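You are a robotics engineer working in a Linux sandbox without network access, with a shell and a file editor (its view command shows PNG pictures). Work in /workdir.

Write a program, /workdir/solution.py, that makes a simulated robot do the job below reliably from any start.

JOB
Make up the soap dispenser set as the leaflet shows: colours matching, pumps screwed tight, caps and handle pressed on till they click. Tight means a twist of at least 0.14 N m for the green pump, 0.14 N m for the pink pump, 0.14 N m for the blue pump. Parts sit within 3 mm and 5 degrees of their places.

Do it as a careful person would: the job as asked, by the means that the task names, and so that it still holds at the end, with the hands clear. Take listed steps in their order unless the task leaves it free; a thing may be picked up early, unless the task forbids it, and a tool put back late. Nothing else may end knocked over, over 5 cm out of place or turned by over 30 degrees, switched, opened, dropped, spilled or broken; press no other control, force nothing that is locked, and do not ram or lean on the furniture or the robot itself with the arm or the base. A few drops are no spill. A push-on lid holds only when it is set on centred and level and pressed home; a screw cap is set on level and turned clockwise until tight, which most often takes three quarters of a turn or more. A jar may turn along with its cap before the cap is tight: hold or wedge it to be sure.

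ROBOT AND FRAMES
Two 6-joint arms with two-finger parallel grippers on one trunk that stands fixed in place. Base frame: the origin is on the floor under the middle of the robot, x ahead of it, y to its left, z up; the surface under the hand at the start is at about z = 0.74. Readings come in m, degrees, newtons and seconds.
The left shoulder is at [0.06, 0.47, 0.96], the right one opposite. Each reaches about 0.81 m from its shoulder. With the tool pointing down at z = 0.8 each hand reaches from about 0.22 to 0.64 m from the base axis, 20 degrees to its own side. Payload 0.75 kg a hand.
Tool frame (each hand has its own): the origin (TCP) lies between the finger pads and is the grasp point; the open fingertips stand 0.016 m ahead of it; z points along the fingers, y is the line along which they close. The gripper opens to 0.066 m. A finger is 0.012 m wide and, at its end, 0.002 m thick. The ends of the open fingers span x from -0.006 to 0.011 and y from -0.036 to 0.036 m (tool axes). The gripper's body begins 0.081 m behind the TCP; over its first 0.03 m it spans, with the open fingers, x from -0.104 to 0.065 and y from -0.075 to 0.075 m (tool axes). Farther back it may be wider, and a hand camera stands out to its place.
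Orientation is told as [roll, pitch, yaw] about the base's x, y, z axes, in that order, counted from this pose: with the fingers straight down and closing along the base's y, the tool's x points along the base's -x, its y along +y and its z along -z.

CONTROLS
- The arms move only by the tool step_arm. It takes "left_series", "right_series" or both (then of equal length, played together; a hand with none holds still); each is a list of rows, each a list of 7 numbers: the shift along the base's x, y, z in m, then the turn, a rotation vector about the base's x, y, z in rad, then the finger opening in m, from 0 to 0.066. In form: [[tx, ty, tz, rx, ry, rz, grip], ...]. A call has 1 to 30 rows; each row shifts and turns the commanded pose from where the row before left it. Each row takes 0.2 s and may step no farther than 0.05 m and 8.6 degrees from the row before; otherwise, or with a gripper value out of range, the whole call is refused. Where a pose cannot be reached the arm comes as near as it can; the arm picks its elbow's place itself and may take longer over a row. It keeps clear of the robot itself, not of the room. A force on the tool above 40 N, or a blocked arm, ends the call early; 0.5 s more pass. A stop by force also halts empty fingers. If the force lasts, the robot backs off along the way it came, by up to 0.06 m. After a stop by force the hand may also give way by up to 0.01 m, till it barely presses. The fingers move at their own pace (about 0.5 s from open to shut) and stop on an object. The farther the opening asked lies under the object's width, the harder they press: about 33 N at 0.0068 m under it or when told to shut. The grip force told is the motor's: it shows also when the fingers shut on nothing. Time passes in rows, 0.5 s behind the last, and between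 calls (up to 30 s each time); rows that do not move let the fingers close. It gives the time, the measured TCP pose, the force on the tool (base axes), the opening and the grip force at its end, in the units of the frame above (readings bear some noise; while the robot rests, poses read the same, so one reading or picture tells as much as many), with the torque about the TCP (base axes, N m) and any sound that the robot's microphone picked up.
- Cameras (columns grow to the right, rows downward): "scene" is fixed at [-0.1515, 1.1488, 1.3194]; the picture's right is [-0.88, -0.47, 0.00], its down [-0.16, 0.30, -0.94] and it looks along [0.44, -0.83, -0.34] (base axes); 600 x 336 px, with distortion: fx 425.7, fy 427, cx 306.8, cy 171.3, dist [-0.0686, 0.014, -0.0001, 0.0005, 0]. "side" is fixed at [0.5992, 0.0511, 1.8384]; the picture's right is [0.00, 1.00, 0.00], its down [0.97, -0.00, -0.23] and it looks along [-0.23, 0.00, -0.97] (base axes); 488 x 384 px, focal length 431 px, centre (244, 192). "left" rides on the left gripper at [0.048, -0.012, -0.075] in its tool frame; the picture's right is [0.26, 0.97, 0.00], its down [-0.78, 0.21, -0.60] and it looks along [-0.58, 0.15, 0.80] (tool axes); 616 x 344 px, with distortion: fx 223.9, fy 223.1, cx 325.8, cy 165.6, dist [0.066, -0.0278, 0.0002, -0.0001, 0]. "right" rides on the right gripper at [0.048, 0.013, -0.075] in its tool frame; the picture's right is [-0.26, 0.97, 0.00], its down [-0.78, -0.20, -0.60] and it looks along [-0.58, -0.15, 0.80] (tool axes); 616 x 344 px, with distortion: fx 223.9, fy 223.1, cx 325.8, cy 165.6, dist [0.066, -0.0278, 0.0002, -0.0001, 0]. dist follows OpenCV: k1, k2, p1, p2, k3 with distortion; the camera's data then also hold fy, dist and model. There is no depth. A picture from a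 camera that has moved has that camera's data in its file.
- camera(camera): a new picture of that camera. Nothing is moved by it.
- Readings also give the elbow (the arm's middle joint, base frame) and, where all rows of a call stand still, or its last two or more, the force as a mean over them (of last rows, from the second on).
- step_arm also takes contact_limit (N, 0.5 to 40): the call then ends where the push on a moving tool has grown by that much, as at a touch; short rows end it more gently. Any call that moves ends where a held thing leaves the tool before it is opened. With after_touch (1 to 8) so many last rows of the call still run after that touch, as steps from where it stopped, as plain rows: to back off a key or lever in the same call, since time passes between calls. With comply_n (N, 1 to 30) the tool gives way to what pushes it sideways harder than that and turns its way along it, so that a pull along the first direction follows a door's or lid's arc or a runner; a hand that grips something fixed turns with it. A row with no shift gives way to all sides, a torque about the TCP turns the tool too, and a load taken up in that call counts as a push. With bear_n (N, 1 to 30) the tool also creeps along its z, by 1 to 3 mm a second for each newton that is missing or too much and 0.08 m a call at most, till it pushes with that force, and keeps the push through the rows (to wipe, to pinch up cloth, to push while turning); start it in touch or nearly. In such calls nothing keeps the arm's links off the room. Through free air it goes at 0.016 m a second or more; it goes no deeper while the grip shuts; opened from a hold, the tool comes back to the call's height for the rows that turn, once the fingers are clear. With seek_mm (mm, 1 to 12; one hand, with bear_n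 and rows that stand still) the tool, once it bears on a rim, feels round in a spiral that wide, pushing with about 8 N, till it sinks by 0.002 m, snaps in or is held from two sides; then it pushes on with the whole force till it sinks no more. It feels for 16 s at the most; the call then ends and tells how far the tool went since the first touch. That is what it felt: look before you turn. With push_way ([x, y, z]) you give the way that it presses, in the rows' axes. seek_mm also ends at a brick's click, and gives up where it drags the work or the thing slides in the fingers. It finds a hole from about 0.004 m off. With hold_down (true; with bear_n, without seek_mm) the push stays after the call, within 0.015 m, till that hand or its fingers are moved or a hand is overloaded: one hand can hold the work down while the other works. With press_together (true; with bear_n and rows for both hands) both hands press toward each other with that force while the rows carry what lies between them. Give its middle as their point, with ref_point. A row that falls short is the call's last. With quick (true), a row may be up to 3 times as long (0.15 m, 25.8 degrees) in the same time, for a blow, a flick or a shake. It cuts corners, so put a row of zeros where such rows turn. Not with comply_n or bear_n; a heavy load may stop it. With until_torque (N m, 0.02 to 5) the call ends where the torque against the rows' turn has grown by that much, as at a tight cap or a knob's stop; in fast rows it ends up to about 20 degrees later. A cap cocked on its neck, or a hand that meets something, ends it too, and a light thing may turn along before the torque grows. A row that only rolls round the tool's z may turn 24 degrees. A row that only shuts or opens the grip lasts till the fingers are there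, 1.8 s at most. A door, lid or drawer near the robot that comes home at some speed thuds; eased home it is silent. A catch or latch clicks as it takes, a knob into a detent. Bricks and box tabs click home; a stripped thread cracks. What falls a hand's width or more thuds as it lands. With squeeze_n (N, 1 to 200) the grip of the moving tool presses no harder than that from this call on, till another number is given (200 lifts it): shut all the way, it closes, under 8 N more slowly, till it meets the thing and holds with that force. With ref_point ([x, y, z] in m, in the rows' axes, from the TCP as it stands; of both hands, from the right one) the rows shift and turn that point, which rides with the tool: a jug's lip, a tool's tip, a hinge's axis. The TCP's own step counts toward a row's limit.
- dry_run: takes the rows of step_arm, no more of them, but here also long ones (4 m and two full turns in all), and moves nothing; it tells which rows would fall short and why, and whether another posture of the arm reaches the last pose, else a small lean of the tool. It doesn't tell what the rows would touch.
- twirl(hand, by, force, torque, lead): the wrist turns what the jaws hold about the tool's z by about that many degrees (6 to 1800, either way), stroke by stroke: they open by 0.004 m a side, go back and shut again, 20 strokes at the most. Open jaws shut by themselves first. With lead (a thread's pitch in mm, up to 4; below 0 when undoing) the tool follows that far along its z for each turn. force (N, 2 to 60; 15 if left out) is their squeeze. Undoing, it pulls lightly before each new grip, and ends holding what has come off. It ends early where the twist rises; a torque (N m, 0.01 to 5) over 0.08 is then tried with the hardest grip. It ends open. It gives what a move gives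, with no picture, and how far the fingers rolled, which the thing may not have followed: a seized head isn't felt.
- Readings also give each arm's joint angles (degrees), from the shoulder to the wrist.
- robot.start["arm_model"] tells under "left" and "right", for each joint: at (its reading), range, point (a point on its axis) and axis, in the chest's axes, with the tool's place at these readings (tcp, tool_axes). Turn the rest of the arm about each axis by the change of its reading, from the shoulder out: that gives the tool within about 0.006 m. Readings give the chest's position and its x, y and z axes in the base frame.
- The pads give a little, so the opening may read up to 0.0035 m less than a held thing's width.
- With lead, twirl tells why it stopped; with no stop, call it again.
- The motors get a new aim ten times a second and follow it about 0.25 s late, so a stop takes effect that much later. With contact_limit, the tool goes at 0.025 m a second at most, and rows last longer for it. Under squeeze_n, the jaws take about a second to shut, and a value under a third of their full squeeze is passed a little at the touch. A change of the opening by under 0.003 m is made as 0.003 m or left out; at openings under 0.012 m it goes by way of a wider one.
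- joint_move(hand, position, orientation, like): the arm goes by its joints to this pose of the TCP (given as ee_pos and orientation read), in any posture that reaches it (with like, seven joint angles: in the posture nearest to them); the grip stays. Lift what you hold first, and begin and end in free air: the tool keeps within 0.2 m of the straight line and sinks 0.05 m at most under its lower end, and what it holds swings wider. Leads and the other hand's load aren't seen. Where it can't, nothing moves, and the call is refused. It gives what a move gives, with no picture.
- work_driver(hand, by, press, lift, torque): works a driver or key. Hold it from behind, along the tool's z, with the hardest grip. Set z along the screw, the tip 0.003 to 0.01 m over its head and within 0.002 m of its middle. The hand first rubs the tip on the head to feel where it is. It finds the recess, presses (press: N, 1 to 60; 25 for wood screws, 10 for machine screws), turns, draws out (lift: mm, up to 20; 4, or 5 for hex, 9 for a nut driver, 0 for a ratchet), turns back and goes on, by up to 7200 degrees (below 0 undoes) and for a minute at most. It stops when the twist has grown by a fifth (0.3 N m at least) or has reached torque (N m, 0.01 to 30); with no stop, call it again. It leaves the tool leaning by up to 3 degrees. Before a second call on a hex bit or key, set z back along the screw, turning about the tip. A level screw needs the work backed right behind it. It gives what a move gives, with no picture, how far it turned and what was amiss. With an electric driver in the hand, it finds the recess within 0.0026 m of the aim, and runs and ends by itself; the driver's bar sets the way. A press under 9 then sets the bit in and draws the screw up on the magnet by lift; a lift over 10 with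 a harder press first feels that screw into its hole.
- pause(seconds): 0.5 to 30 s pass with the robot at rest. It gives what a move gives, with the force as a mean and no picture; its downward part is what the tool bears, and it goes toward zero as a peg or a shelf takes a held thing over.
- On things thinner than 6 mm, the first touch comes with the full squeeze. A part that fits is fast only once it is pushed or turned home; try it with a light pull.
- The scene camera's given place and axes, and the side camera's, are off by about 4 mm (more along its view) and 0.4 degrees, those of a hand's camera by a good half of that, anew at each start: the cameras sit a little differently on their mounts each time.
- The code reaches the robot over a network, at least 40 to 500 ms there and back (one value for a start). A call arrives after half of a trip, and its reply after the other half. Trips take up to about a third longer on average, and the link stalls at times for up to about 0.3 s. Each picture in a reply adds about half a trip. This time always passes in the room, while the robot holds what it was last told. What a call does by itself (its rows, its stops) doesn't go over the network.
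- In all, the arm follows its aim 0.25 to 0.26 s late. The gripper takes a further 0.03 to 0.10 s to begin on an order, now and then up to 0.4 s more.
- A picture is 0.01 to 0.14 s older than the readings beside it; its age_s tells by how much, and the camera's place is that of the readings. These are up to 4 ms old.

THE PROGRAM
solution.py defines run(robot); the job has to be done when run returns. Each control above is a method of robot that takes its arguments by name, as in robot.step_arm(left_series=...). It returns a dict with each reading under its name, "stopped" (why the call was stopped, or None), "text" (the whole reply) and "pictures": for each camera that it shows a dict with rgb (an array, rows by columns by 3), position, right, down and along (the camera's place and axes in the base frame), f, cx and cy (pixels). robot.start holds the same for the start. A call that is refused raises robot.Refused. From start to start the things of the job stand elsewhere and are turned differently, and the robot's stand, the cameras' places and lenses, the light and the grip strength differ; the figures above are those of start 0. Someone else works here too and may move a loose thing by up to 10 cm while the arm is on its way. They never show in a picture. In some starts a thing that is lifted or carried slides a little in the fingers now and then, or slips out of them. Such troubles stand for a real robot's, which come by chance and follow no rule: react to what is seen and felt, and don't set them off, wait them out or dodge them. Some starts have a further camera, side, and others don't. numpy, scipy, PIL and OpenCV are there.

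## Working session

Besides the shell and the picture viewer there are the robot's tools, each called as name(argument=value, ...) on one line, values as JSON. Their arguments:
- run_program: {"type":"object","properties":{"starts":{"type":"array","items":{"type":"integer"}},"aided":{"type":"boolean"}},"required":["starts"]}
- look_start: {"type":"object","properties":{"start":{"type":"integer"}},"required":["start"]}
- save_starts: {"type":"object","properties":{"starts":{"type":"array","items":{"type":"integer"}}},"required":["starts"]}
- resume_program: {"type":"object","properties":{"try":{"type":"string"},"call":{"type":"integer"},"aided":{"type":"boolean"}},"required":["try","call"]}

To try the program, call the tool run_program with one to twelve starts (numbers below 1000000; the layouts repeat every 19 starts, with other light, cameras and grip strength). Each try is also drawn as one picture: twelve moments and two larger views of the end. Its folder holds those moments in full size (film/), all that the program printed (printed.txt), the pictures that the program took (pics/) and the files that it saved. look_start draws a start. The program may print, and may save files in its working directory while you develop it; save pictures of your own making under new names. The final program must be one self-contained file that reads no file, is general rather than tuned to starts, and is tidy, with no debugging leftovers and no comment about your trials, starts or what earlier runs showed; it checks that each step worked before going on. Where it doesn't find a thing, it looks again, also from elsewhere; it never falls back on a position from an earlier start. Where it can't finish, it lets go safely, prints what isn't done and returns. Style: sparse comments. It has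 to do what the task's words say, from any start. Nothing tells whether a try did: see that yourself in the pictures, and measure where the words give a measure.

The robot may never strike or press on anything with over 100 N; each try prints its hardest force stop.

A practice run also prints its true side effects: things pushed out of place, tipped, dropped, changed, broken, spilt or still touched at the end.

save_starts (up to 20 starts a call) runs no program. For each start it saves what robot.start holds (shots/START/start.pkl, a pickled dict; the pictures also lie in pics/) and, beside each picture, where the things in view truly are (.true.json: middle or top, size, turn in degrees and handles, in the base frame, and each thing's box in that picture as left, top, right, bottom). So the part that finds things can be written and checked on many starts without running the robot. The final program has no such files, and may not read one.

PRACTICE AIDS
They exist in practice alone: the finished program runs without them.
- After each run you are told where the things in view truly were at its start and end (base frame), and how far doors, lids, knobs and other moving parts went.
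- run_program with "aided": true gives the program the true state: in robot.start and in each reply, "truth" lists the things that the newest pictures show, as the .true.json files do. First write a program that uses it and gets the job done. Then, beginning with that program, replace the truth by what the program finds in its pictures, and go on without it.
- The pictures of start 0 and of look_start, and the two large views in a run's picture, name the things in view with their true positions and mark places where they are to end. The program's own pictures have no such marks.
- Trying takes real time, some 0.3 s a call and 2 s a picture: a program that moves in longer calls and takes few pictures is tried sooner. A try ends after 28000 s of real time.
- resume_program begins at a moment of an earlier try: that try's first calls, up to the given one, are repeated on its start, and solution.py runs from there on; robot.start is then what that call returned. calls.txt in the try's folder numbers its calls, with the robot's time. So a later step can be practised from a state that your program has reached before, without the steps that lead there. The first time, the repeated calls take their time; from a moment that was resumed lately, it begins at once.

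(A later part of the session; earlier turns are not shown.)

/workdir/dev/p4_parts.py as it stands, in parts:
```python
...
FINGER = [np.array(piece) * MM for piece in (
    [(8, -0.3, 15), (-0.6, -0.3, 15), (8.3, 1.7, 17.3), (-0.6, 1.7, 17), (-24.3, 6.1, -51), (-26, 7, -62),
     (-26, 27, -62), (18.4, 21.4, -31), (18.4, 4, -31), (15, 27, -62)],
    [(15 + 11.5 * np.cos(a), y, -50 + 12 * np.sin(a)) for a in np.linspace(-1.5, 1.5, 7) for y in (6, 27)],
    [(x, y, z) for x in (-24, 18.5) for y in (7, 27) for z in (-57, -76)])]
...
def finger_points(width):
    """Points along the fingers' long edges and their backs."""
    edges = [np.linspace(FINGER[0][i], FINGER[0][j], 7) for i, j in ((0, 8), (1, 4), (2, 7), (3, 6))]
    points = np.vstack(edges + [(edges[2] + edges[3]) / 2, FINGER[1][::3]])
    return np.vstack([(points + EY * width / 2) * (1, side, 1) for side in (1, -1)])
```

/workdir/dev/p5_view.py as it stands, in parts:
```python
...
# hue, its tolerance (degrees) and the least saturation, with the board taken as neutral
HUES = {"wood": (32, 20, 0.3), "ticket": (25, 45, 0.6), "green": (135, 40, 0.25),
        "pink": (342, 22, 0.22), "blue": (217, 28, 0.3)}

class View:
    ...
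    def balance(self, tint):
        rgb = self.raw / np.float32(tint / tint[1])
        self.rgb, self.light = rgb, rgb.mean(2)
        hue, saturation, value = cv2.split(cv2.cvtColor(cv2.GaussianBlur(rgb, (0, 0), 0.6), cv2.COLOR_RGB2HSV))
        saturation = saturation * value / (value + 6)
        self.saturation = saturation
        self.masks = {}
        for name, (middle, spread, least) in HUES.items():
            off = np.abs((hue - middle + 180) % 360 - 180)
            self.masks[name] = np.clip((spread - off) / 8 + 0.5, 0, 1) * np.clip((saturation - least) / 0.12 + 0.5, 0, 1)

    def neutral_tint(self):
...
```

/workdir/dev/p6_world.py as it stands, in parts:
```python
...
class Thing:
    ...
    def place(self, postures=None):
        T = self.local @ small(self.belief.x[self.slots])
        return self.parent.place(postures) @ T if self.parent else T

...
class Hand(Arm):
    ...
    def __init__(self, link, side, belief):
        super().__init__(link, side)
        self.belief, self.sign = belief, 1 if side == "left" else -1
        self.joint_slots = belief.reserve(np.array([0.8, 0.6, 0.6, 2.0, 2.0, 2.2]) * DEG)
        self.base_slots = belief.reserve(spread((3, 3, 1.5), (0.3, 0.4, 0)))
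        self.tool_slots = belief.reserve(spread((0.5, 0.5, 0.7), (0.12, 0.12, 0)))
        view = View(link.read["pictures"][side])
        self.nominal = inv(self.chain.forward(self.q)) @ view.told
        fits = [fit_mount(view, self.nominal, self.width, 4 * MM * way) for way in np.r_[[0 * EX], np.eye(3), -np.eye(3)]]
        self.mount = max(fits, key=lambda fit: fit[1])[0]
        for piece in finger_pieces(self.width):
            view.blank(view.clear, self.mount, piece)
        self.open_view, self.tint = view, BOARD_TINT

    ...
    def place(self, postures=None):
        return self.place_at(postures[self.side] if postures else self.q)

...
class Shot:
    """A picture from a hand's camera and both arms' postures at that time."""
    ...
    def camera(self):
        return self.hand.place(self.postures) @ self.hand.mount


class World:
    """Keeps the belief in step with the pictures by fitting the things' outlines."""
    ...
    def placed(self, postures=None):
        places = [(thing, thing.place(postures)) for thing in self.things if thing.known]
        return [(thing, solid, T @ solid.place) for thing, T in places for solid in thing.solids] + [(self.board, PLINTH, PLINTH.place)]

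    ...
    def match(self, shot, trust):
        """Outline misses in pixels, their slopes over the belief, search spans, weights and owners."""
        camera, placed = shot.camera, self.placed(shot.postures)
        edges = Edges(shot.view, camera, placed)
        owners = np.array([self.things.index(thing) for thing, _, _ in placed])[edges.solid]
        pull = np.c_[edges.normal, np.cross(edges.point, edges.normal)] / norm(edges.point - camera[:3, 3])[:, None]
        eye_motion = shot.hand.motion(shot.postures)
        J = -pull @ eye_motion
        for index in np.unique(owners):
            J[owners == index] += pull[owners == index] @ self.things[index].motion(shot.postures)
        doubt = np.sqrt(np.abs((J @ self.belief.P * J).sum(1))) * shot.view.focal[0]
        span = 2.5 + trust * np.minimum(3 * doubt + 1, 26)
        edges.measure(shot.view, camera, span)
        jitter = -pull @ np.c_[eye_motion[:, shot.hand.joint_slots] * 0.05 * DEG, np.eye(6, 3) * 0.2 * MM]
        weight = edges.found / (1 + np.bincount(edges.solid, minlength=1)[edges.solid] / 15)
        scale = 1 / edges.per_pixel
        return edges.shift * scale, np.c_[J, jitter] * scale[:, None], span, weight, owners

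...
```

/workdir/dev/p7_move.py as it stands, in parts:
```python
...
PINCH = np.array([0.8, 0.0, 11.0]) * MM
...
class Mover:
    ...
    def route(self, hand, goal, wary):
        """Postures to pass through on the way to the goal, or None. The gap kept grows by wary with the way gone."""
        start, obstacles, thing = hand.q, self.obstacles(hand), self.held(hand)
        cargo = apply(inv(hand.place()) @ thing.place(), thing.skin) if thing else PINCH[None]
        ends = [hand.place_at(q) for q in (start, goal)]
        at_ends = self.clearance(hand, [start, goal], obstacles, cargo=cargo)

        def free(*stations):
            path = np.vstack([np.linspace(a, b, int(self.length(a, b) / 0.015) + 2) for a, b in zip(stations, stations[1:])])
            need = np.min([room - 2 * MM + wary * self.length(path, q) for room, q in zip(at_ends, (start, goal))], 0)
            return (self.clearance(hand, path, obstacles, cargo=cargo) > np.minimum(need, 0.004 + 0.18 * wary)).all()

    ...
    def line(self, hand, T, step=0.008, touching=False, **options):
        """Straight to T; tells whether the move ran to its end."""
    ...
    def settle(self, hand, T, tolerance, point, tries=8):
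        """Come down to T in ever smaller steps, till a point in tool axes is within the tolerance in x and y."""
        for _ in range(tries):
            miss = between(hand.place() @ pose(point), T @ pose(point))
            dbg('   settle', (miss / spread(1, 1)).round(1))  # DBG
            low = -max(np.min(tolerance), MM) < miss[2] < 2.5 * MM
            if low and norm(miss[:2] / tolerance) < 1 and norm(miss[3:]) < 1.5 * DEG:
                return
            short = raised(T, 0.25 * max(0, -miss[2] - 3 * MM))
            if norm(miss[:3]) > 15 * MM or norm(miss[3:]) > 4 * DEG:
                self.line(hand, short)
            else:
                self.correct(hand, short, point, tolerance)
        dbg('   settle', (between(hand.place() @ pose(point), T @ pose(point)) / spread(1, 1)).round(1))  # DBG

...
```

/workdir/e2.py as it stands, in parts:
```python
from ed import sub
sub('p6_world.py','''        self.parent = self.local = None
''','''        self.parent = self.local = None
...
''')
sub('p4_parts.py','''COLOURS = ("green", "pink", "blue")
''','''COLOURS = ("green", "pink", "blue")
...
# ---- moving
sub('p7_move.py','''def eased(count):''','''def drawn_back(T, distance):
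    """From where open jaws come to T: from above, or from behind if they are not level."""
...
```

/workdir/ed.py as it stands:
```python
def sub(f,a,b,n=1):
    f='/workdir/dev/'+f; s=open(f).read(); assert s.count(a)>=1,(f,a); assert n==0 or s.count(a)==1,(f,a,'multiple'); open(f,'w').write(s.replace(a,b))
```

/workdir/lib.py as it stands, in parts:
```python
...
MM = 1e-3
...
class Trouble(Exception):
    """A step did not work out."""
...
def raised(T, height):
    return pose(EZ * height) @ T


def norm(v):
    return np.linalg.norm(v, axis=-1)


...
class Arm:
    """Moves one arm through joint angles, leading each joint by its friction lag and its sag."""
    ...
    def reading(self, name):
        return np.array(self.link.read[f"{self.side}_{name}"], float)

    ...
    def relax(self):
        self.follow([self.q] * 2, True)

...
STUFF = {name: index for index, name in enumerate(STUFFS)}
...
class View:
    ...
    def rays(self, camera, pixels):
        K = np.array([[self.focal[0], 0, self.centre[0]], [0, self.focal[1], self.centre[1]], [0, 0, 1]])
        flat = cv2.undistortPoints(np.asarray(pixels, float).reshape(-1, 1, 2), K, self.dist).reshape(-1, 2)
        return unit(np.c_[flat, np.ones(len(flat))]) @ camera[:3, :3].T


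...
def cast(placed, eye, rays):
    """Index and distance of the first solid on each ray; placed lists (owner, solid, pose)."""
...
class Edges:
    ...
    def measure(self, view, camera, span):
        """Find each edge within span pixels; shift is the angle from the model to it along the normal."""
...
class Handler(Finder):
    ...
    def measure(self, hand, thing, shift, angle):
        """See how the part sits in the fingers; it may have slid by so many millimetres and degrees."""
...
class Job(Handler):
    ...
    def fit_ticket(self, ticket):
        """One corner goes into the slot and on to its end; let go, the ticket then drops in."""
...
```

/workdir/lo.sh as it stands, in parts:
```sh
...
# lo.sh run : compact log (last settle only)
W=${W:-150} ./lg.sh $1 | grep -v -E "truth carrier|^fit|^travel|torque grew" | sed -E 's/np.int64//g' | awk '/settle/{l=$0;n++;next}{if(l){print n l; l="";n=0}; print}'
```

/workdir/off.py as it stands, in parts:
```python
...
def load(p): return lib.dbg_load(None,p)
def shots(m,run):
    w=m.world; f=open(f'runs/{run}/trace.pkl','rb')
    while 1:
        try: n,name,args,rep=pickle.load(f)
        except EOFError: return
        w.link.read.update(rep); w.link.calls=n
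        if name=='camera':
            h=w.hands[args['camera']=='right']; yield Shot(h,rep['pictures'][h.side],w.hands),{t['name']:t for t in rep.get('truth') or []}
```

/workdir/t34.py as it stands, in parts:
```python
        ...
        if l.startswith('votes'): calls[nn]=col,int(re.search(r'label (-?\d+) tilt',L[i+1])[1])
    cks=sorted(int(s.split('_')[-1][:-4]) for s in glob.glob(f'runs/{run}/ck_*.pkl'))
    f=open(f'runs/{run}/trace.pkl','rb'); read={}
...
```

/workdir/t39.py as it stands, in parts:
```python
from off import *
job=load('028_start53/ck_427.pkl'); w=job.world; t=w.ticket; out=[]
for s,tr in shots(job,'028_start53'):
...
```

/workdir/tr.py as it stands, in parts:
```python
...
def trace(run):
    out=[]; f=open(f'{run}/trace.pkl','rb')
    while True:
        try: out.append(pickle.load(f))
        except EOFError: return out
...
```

View /workdir/m1.png

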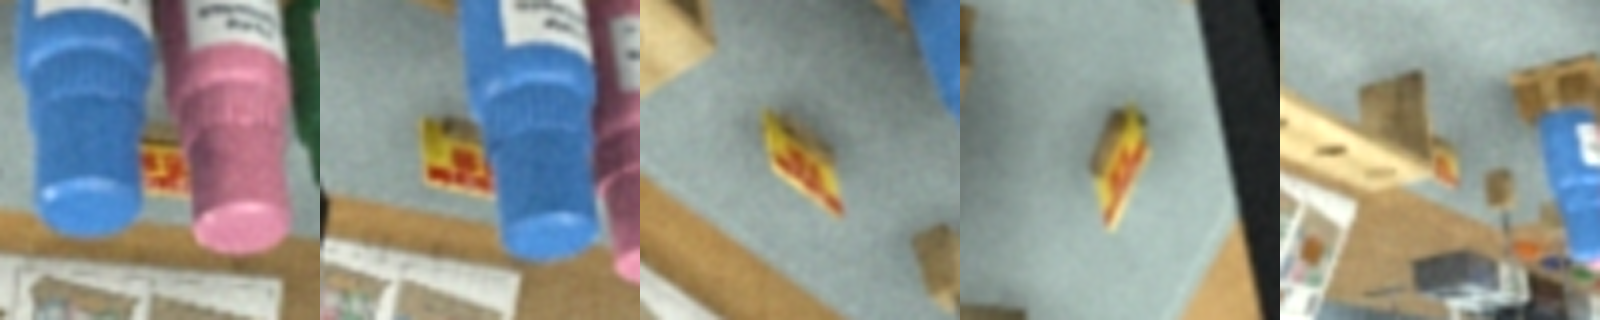

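```bash
cd /workdir && cp -r dev dev_028
cat ed.py; cat build.sh; python3 - <<'E'
from ed import sub
sub('p4_parts.py','''for a in np.linspace(-1.5, 1.5, 7) for y in (6, 27)],''','''for a in np.linspace(-1.5, 1.5, 7) for y in (6, 16.5, 27)],''')
sub('p4_parts.py','''"""Points along the fingers' long edges and their backs."""''','''"""Points along the fingers' long edges, their backs and their knuckles."""''')
sub('p4_parts.py','''FINGER[1][::3]])''','''FINGER[1][2:9:3], FINGER[1][9:]])''')
sub('p7_move.py','''if thing else PINCH[None]''','''if thing else finger_points(hand.width)[:1]''')
sub('p7_move.py','''                return
            short = raised''','''                return
            if miss[2] < -3 * MM and hand.reading("wrist_force")[2] > 11:
                hand.relax()
                self.line(hand, raised(hand.place(), 0.02))
                raise Trouble(f"something is in the {hand.side} hand's way")
            short = raised''')
sub('p6_world.py','''        pull = np.c_[edges.normal, np.cross(edges.point, edges.normal)] / norm(edges.point - camera[:3, 3])[:, None]
''','''        reach = norm(edges.point - camera[:3, 3])
        pull = np.c_[edges.normal, np.cross(edges.point, edges.normal)] / reach[:, None]
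''')
sub('p6_world.py','''        span = 2.5 + trust * np.minimum(3 * doubt + 1, 26)
        edges.measure(shot.view, camera, span)
''','''        coarse = np.clip(0.1 / reach, 1, 2) ** 2  # from close up, the models' own faults span several pixels
        span = 2.5 + trust * np.minimum(3 * doubt + 1, 26) / coarse
        edges.measure(shot.view, camera, span * coarse)
''')
sub('p6_world.py','''scale = 1 / edges.per_pixel''','''scale = 1 / (edges.per_pixel * coarse)''')
E
cat > rp.py <<'E'
# offline replay of the perception of one step: motion is a no-op, pictures and closings come from the trace
from off import *
import glob
def cks(run): return sorted(int(s.split('_')[-1][:-4]) for s in glob.glob(f'runs/{run}/ck_*.pkl'))
class End(Exception): pass
def replay(run,index,show=print):
    c=cks(run)[index]; job=load(f'{run}/ck_{c}.pkl'); w=job.world; f=open(f'runs/{run}/trace.pkl','rb'); link=w.link
    def until(test):
        while 1:
            try: n,name,args,rep=pickle.load(f)
            except EOFError: raise End
            if n<=c: continue
            link.read.update(rep); link.calls=n
            if name=='camera': link.tr.update({t['name']:t for t in rep.get('truth') or []})
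            if test(name,args): return rep
    def shoot(s,h):
        rep=until(lambda n,a:n=='camera')
        if h.side not in rep['pictures']: raise End
        return Shot(h,rep['pictures'][h.side],w.hands)
    def grip(s,o):
        if o==0: until(lambda n,a:len(a.get(s.side+'_series',[]))==3 and not np.any(a[s.side+'_series']))
    World.shoot=shoot; Arm.grip=grip
    for k in 'visit settle line watch travel park withdraw enter lower'.split(): setattr(Job,k,lambda *a,**k:True)
    Arm.follow=lambda *a,**k:True
    lib.dbg=lambda *a:show(' '.join(map(str,a)))
    return job
E
cat > t40.py <<'E'
from rp import *
import re
os.makedirs('/tmp/w',exist_ok=True)
for s in sys.argv[1:]:
    L=[]; job=replay('028_start'+s,9,L.append); os.chdir('/tmp/w')
    try: job.fit_ticket(job.world.ticket)
    except (End,Trouble) as e: L.append('END '+str(e))
    os.chdir('/workdir'); print('==',s)
    for l in L[4:]:
        if 'truth carrier' not in l: print(re.sub(r' (boar|hand|grpu|pipu|blpu):\S+|np.int64','',l)[:140])
E
./build.sh; python3 t40.py 53 39 44 51
```

```text
def sub(f,a,b,n=1):
    f='/workdir/dev/'+f; s=open(f).read(); assert s.count(a)>=1,(f,a); assert n==0 or s.count(a)==1,(f,a,'multiple'); open(f,'w').write(s.replace(a,b))
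#!/bin/bash
# build.sh [extra file]: lib.py = dev/p*.py ; solution.py = lib.py + extra
cd /workdir; cat dev/p[0-9]*.py > lib.py; cat lib.py $1 > solution.py
== 53
fit 441 ['l', 'r'] carr:71/75 tick:38/47 grbo:17/33 pibo:28/42 blbo:2/43 grca:18/23 pica:8/10 blca:20/48
  truth ticket true [-41.   6.  72.] tilt 16 yaw -93.0 est-true [-1.6 -0.1  1.8] lean 15.5
fit 449 ['l', 'r'] carr:72/91 tick:11/45 grbo:18/31 pibo:21/38 blbo:7/45 blca:7/10
fit 449 ['l', 'r'] carr:75/91 tick:27/64 grbo:18/31 pibo:24/38 blbo:3/44 blca:7/10
  truth ticket true [-40.   3.  36.] tilt 16 yaw -93.0 est-true [-3.4 -9.5  5.5] lean 16.4
corners [-3.23 19.49  6.16] [ -5.22 -47.61  24.53]
END the ticket does not go in
== 39
fit 469 ['l', 'r'] carr:89/90 tick:40/54 grbo:21/28 pibo:36/46 blbo:4/40 grca:23/30 pica:16/25 blca:27/51
  truth ticket true [-43.   3.  72.] tilt 16 yaw -93.0 est-true [-1.1  0.1  0.3] lean 15.5
fit 476 ['l', 'r'] carr:87/90 tick:19/53 grbo:19/30 pibo:16/45 blbo:3/45 grca:21/30 pica:13/16 blca:0/13
  truth ticket true [-41.   3.  39.] tilt 16 yaw -93.0 est-true [-0.3 -0.3  0.4] lean 15.4
corners [ 0.43 32.11  5.48] [ -2.22 -35.73  20.82]
fit 479 ['l'] carr:63/67 tick:13/19 grbo:19/26 pibo:16/22 grca:22/30 pica:11/25
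confirm ticket ((19), (13)) -0.1
  truth ticket true [-38.   1.  27.] tilt 0 yaw -91.0 est-true [ 0.6 -1.1 -0.1] lean 0.2
== 44
fit 484 ['l', 'r'] carr:86/87 tick:32/55 grbo:23/30 pibo:29/49 blbo:10/50 grca:19/26 pica:13/19 blca:33/52
  truth ticket true [-48.   3.  74.] tilt 16 yaw -92.0 est-true [ 0.4 -1.5 -0.2] lean 16.1
fit 491 ['l', 'r'] carr:84/84 tick:14/50 grbo:23/30 pibo:21/38 blbo:4/58 grca:20/24 pica:10/15 blca:0/13
fit 491 ['l', 'r'] carr:84/89 tick:15/37 grbo:23/30 pibo:20/36 blbo:4/58 grca:20/24 pica:11/15 blca:0/13
  truth ticket true [-45.   3.  39.] tilt 16 yaw -92.0 est-true [ 1.1 -3.  -9.2] lean 18.4
corners [ 1.88 29.55 -5.87] [ -0.76 -37.24  13.54]
fit 494 ['l'] carr:60/60 tick:15/21 grbo:22/29 pibo:18/20 blbo:2/9 grca:19/26 pica:13/14
confirm ticket ((21), (15)) -0.2
  truth ticket true [-41.  -2.  27.] tilt 0 yaw -90.0 est-true [-0.4 -0.5 -0.2] lean 0.4
== 51
fit 479 ['l', 'r'] carr:71/71 tick:40/46 grbo:1/36 pibo:24/42 blbo:18/36 grca:4/50 pica:8/11 blca:22/23
  truth ticket true [-44.  -2.  74.] tilt 16 yaw -88.0 est-true [ 0.2 -0.  -0.3] lean 15.9
fit 486 ['l', 'r'] carr:69/73 tick:21/50 grbo:1/43 pibo:14/45 blbo:18/29 grca:0/11 pica:0/8
  truth ticket true [-44.  -3.  40.] tilt 16 yaw -89.0 est-true [ 0.1 -0.2 -0.2] lean 16.5
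corners [  1.07 -33.26   5.38] [-1.32 34.3  21.95]
fit 489 ['r'] carr:44/47 tick:6/13 pibo:14/15 blbo:18/29 blca:18/19
confirm ticket ((13), (6)) -0.5
  truth ticket true [-41.   2.  27.] tilt 0 yaw -91.0 est-true [ 1.2 -0.7 -0.5] lean 0.2
fit 494 ['l', 'r'] carr:116/128 tick:13/28 grbo:50/79 pibo:27/32 blbo:23/41 grca:54/58 pica:34/35 blca:25/32
confirm ticket ((28), (13)) -0.6
  truth ticket true [-41.   2.  27.] tilt 0 yaw -91.0 est-true [ 0.5 -0.5 -0.6] lean 0.3
```

```bash
cd /workdir && cat mont.py | head -20; python3 - <<'E'
import cv2,numpy as np
a=cv2.imread('/tmp/w/ov/0469r.jpg')[:420,100:900]; b=cv2.imread('/tmp/w/ov/0476r.jpg')[:420,100:900]
cv2.imwrite('/workdir/m1.png',cv2.resize(np.vstack([a,b]),None,fx=1.5,fy=1.5,interpolation=cv2.INTER_CUBIC))
E
```

```text
import sys,cv2,numpy as np
# mont.py out cols scale files...
out,cols,sc=sys.argv[1],int(sys.argv[2]),float(sys.argv[3])
ims=[]
for f in sys.argv[4:]:
    crop=None
    if ':' in f: f,c=f.split(':'); crop=[int(x) for x in c.split(',')]
    im=cv2.imread(f)
    if crop: im=im[crop[1]:crop[3],crop[0]:crop[2]]
    im=cv2.resize(im,None,fx=sc,fy=sc,interpolation=cv2.INTER_CUBIC if sc>1 else cv2.INTER_AREA)
    cv2.putText(im,f.split('/')[-1][:-4],(3,12),0,0.45,(0,255,255),1)
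    ims.append(im)
H=max(i.shape[0] for i in ims);W=max(i.shape[1] for i in ims)
rows=(len(ims)+cols-1)//cols
M=np.zeros((rows*H,cols*W,3),np.uint8)
for k,i in enumerate(ims): M[k//cols*H:k//cols*H+i.shape[0],k%cols*W:k%cols*W+i.shape[1]]=i
cv2.imwrite(out,M)
```

View /workdir/m1.png

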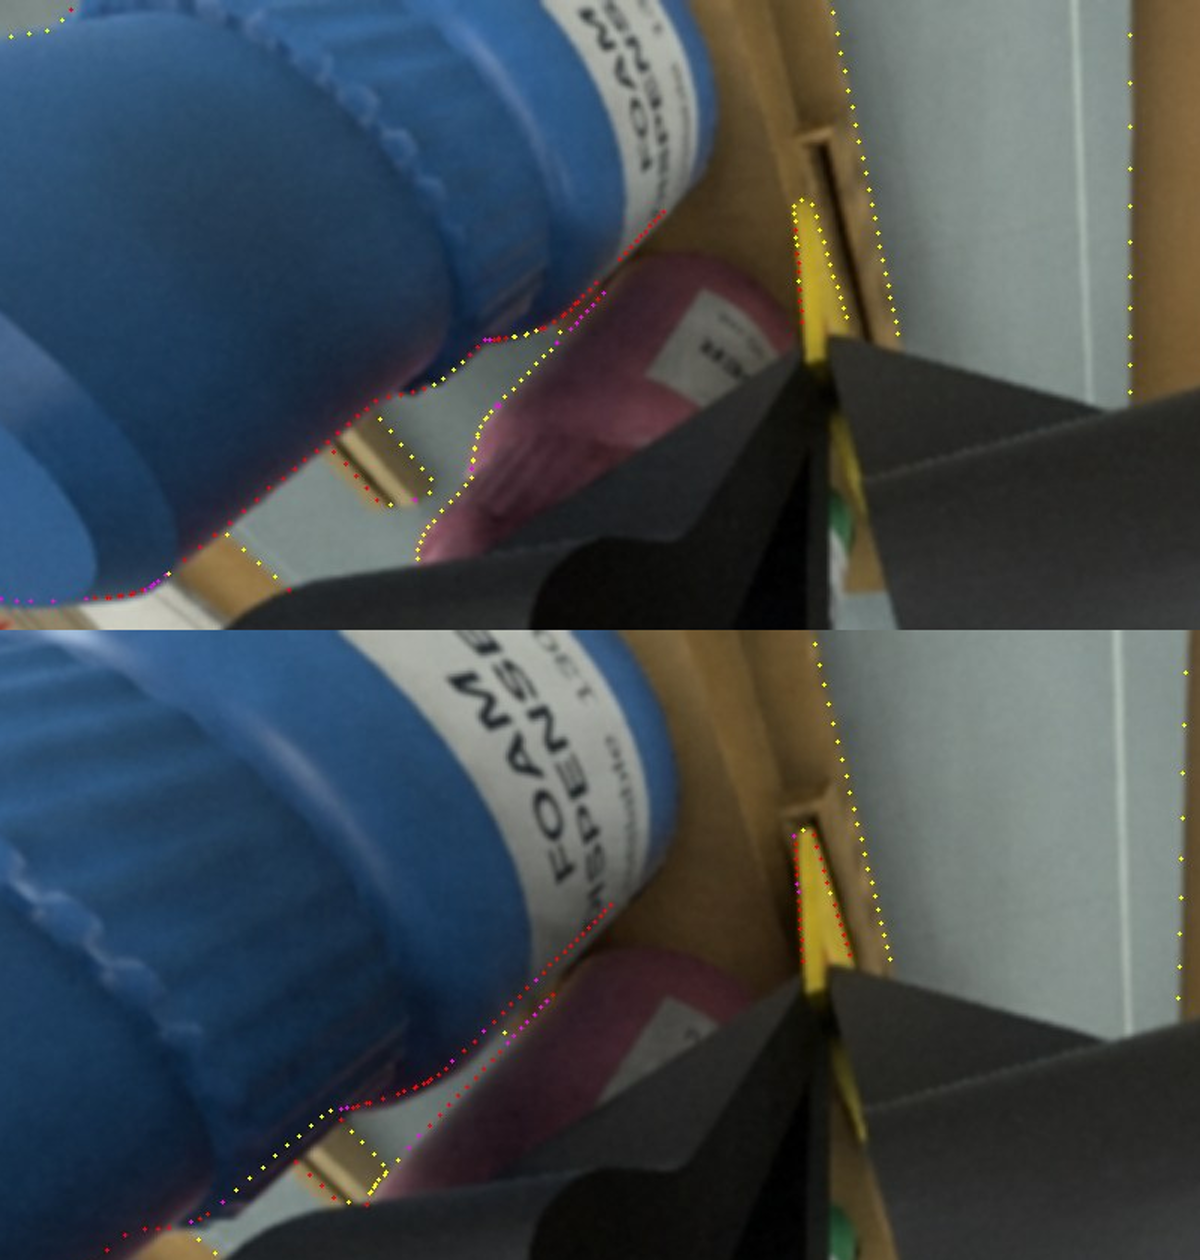

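```bash
cd /workdir && cp dev_028/p6_world.py dev/p6_world.py && ./build.sh && cat > t41.py <<'E'
from rp import *
lib.dbg_fit=lambda *a:None
orig=World.fit
def fit(w,shots,*a):
    r=orig(w,shots,*a)
    if w.ticket.parent in w.hands and not a and not hasattr(w,'done'):
        w.done=1
        for s in shots:
            v=s.view; px=np.mgrid[0:616,0:344].reshape(2,-1).T; P=w.placed(s.postures); first,d=cast(P,s.camera[:3,3],v.rays(s.camera,px))
            st=np.array([STUFF[so.stuff] for _,so,_ in P]+[0])[first].reshape(616,344).T
            hue=cv2.cvtColor(cv2.GaussianBlur(v.rgb,(0,0),.6),cv2.COLOR_RGB2HSV)[...,0]; hue=(hue+60)%360-60
            o=[]
            for k in('ticket','wood'):
                m=cv2.erode(np.uint8((st==STUFF[k])&(v.clear>0)),None)>0
                o+=[k,np.percentile(hue[m],[5,50,75,95,99]).round(),np.percentile(v.saturation[m],[5,50,95]).round(2)]
            print(s.hand is w.ticket.parent,*o)
    return r
World.fit=fit
for s in sys.argv[1:]:
    job=replay('028_start'+s,9,lambda l:0)
    try: job.fit_ticket(job.world.ticket)
    except (End,Trouble) as e: pass
E
python3 t41.py 39 44 47 48 50 51 53
```

```text
False ticket [12. 38. 44. 45. 45.] [0.57 0.74 0.84] wood [29. 31. 33. 34. 36.] [0.37 0.53 0.58]
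True ticket [41. 43. 44. 44. 44.] [0.65 0.72 0.76] wood [28. 31. 31. 33. 34.] [0.37 0.51 0.59]
False ticket [ 9. 38. 44. 45. 45.] [0.55 0.78 0.87] wood [28. 32. 32. 34. 40.] [0.38 0.52 0.58]
True ticket [41. 43. 44. 44. 44.] [0.68 0.74 0.77] wood [29. 32. 32. 34. 35.] [0.38 0.53 0.62]
False ticket [ 7. 40. 44. 45. 45.] [0.54 0.77 0.84] wood [29. 31. 32. 33. 37.] [0.38 0.51 0.57]
True ticket [40. 43. 44. 45. 45.] [0.64 0.72 0.75] wood [25. 31. 32. 34. 36.] [0.33 0.5  0.61]
False ticket [14. 34. 44. 45. 46.] [0.59 0.72 0.78] wood [29. 31. 32. 34. 38.] [0.38 0.54 0.59]
True ticket [40. 44. 44. 45. 45.] [0.68 0.73 0.75] wood [27. 31. 32. 33. 34.] [0.37 0.5  0.58]
False ticket [ 7. 39. 45. 46. 46.] [0.57 0.79 0.87] wood [30. 32. 32. 33. 36.] [0.39 0.54 0.59]
True ticket [35. 42. 43. 44. 45.] [0.58 0.71 0.77] wood [26. 31. 32. 35. 38.] [0.36 0.51 0.61]
True ticket [41. 46. 48. 49. 50.] [0.63 0.69 0.73] wood [29. 31. 32. 34. 42.] [0.45 0.52 0.57]
False ticket [15. 34. 44. 45. 46.] [0.56 0.73 0.8 ] wood [30. 32. 32. 35. 36.] [0.36 0.52 0.6 ]
False ticket [14. 34. 44. 45. 46.] [0.56 0.74 0.81] wood [29. 31. 32. 33. 37.] [0.39 0.54 0.59]
True ticket [41. 44. 45. 45. 46.] [0.66 0.72 0.74] wood [28. 31. 32. 33. 35.] [0.36 0.49 0.58]
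```

```bash
cd /workdir && python3 - <<'E'
from ed import sub
sub('p5_view.py','''HUES = {"wood": (32, 20, 0.3), "ticket": (25, 45, 0.6), "green": (135, 40, 0.25),
        "pink": (342, 22, 0.22), "blue": (217, 28, 0.3)}''','''HUES = {"wood": [(32, 20, 0.3)], "ticket": [(25, 45, 0.6), (51, 11, 0.55)], "green": [(135, 40, 0.25)],
        "pink": [(342, 22, 0.22)], "blue": [(217, 28, 0.3)]}''')
sub('p5_view.py','''        hue, saturation, value = cv2.split(cv2.cvtColor(cv2.GaussianBlur(rgb, (0, 0), 0.6), cv2.COLOR_RGB2HSV))
        saturation = saturation * value / (value + 6)
        self.saturation = saturation
        self.masks = {}
        for name, (middle, spread, least) in HUES.items():
            off = np.abs((hue - middle + 180) % 360 - 180)
            self.masks[name] = np.clip((spread - off) / 8 + 0.5, 0, 1) * np.clip((saturation - least) / 0.12 + 0.5, 0, 1)
''','''        self.hue, saturation, value = cv2.split(cv2.cvtColor(cv2.GaussianBlur(rgb, (0, 0), 0.6), cv2.COLOR_RGB2HSV))
        self.saturation = saturation * value / (value + 6)
        self.masks = {name: np.mean([self.mask(*hue) for hue in hues], 0) for name, hues in HUES.items()}

    def mask(self, middle, tolerance, least):
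        off = np.abs((self.hue - middle + 180) % 360 - 180)
        return np.clip((tolerance - off) / 8 + 0.5, 0, 1) * np.clip((self.saturation - least) / 0.12 + 0.5, 0, 1)
''')
E
sed -i "s/ (boar|hand|grpu|pipu|blpu):/ (boar|hand|..pu|..bo|..ca):/; s/if 'truth carrier' not in l/if 'truth carrier' not in l and 'confirm' not in l/" t40.py; ./build.sh; python3 t40.py 53 39 44 47 48 51
```

```text
== 53
fit 441 ['l', 'r'] carr:72/76 tick:42/47
  truth ticket true [-41.   6.  72.] tilt 16 yaw -93.0 est-true [-1.6 -0.1  1.8] lean 15.5
fit 449 ['l', 'r'] carr:70/90 tick:36/46
  truth ticket true [-40.   3.  36.] tilt 16 yaw -93.0 est-true [-1.5 -0.7  1.5] lean 16.0
corners [-0.59 29.4   3.05] [ -3.09 -38.15  19.67]
fit 454 ['l'] carr:10/49 tick:4/14
  truth ticket true [-38.   6.  65.] tilt 25 yaw -97.0 est-true [  3.5  -5.8 -34.8] lean 0.2
END 
== 39
fit 469 ['l', 'r'] carr:89/90 tick:49/55
  truth ticket true [-43.   3.  72.] tilt 16 yaw -93.0 est-true [-1.1  0.1  0.3] lean 15.4
fit 476 ['l', 'r'] carr:88/90 tick:45/55
  truth ticket true [-41.   3.  39.] tilt 16 yaw -93.0 est-true [-0.3 -0.4  0.4] lean 15.2
corners [ 0.31 32.07  5.63] [ -2.08 -35.85  20.64]
fit 479 ['l'] carr:63/67 tick:9/19
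  truth ticket true [-38.   1.  27.] tilt 0 yaw -91.0 est-true [ 0.5 -1.3 -0.2] lean 0.1
== 44
fit 484 ['l', 'r'] carr:86/87 tick:47/55
  truth ticket true [-48.   3.  74.] tilt 16 yaw -92.0 est-true [ 0.3 -1.5 -0.1] lean 16.1
fit 491 ['l', 'r'] carr:84/84 tick:42/51
  truth ticket true [-45.   3.  39.] tilt 16 yaw -92.0 est-true [ 0.3 -1.   0.3] lean 15.5
corners [ 0.96 33.21  5.39] [ -1.37 -34.62  20.81]
fit 494 ['l'] carr:60/60 tick:14/21
  truth ticket true [-41.  -2.  27.] tilt 0 yaw -90.0 est-true [-0.4 -0.6 -0.1] lean 0.4
== 47
fit 505 ['l', 'r'] carr:83/85 tick:53/65
  truth ticket true [-40.   7.  76.] tilt 15 yaw -92.0 est-true [ 0.1 -1.  -0.3] lean 14.7
fit 514 ['l', 'r'] carr:80/85 tick:41/54
  truth ticket true [-42.   2.  38.] tilt 16 yaw -93.0 est-true [ 0.3 -0.5 -0.4] lean 16.2
corners [ 1.56 28.3   3.11] [ -1.11 -39.24  19.68]
fit 517 ['l'] carr:70/75 tick:9/24
  truth ticket true [-39.   2.  34.] tilt 12 yaw -91.0 est-true [ 0.1 -0.4 -6.7] lean 0.4
== 48
fit 476 ['l', 'r'] carr:64/70 tick:43/49
  truth ticket true [-42.   5.  72.] tilt 17 yaw -94.0 est-true [ 0.6  0.  -0.9] lean 17.3
fit 489 ['l', 'r'] carr:67/83 tick:34/47
  truth ticket true [-41.   9.  40.] tilt 16 yaw -94.0 est-true [ 0.6 -0.9 -1.5] lean 16.9
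corners [ 2.19 33.46  3.99] [ -0.78 -34.02  20.76]
fit 492 ['l'] carr:42/47 tick:7/14
  truth ticket true [-37.   4.  27.] tilt 5 yaw -93.0 est-true [-0.4 -0.5  1.9] lean 0.4
END 
== 51
fit 479 ['l', 'r'] carr:71/71 tick:37/45
  truth ticket true [-44.  -2.  74.] tilt 16 yaw -88.0 est-true [ 0.3  0.2 -0.9] lean 16.3
fit 486 ['l', 'r'] carr:69/73 tick:37/50
  truth ticket true [-44.  -3.  40.] tilt 16 yaw -89.0 est-true [ 0.1 -0.2 -0.8] lean 16.9
corners [  1.27 -33.04   4.64] [-1.25 34.41 21.65]
fit 489 ['r'] carr:46/47 tick:6/12
  truth ticket true [-41.   2.  27.] tilt 0 yaw -91.0 est-true [ 1.1 -0.6 -0.6] lean 0.1
fit 494 ['l', 'r'] carr:115/128 tick:17/29
  truth ticket true [-41.   2.  27.] tilt 0 yaw -91.0 est-true [ 0.4 -0.5 -0.4] lean 0.4
```

```bash
cd /workdir && for r in runs/02[5-8]_*; do echo -n "${r#runs/} "; grep "^fit [0-9]* \['l', 'r'\]" $r/log.txt | awk '{print $2}' | uniq -d | tr '\n' ' '; echo -n '; '; done; echo; sed -n 1,75p dev/p1_kin.py
```

```text
025_start0 ; 025_start12 ; 025_start3 529 ; 025_start8 ; 026_start25 ; 026_start26 54 ; 026_start28 ; 026_start36 ; 027_start39 ; 027_start40 428 436 444 452 460 471 ; 027_start42 505 512 519 526 534 542 ; 027_start43 493 500 506 514 522 528 ; 027_start44 1000 ; 027_start45 472 ; 027_start47 419 ; 027_start84 ; 028_start39 ; 028_start44 ; 028_start47 ; 028_start48 ; 028_start50 ; 028_start51 ; 028_start53 449 455 827 ; 028_start55 205 219 223 232 ; 
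"""Makes up the soap dispenser set: bottles, pumps, caps, price ticket, handle."""
import itertools
from collections import namedtuple
from contextlib import suppress

import cv2
import numpy as np
from scipy.spatial.transform import Rotation
import pickle, time, os, sys  # DBG
np.set_printoptions(linewidth=200, suppress=True, precision=2)  # DBG
def dbg(*a): print(*a, file=open(os.environ.get('DBGLOG', 'log.txt'), 'a'))  # DBG

MM = 1e-3
DEG = np.pi / 180
EX, EY, EZ = np.eye(3)
OPEN = 0.066


class Trouble(Exception):
    """A step did not work out."""


# ---------------------------------------------------------------- poses

def rot(vector):
    return cv2.Rodrigues(np.asarray(vector, float))[0]


def rotvec(matrix):
    return Rotation.from_matrix(matrix[:3, :3]).as_rotvec()


def pose(position=(0, 0, 0), axes=None):
    T = np.eye(4)
    T[:3, 3] = position
    if axes is not None:
        T[:3, :3] = axes
    return T


def turn(axis, angle):
    return pose(axes=rot(np.asarray(axis) * angle))


def inv(T):
    return pose(-T[:3, :3].T @ T[:3, 3], T[:3, :3].T)


def apply(T, points):
    return np.asarray(points) @ T[:3, :3].T + T[:3, 3]


def nudge(T, twist):
    """Shift a pose and turn it about its own origin, both in the outer axes."""
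    return pose(T[:3, 3] + twist[:3], rot(twist[3:]) @ T[:3, :3])


def between(A, B):
    """The twist that nudges A onto B."""
    return np.r_[B[:3, 3] - A[:3, 3], rotvec(B[:3, :3] @ A[:3, :3].T)]


def small(twist):
    return pose(twist[:3], rot(twist[3:]))


def adjoint(T):
    """Carries a twist in the axes of T over to the base frame and its origin."""
    A = np.kron(np.eye(2), T[:3, :3])
    A[:3, 3:] = np.cross(T[:3, 3], T[:3, :3].T).T
    return A


def spread(shift, angle):
    """Standard deviations of a twist from millimetres and degrees."""
```

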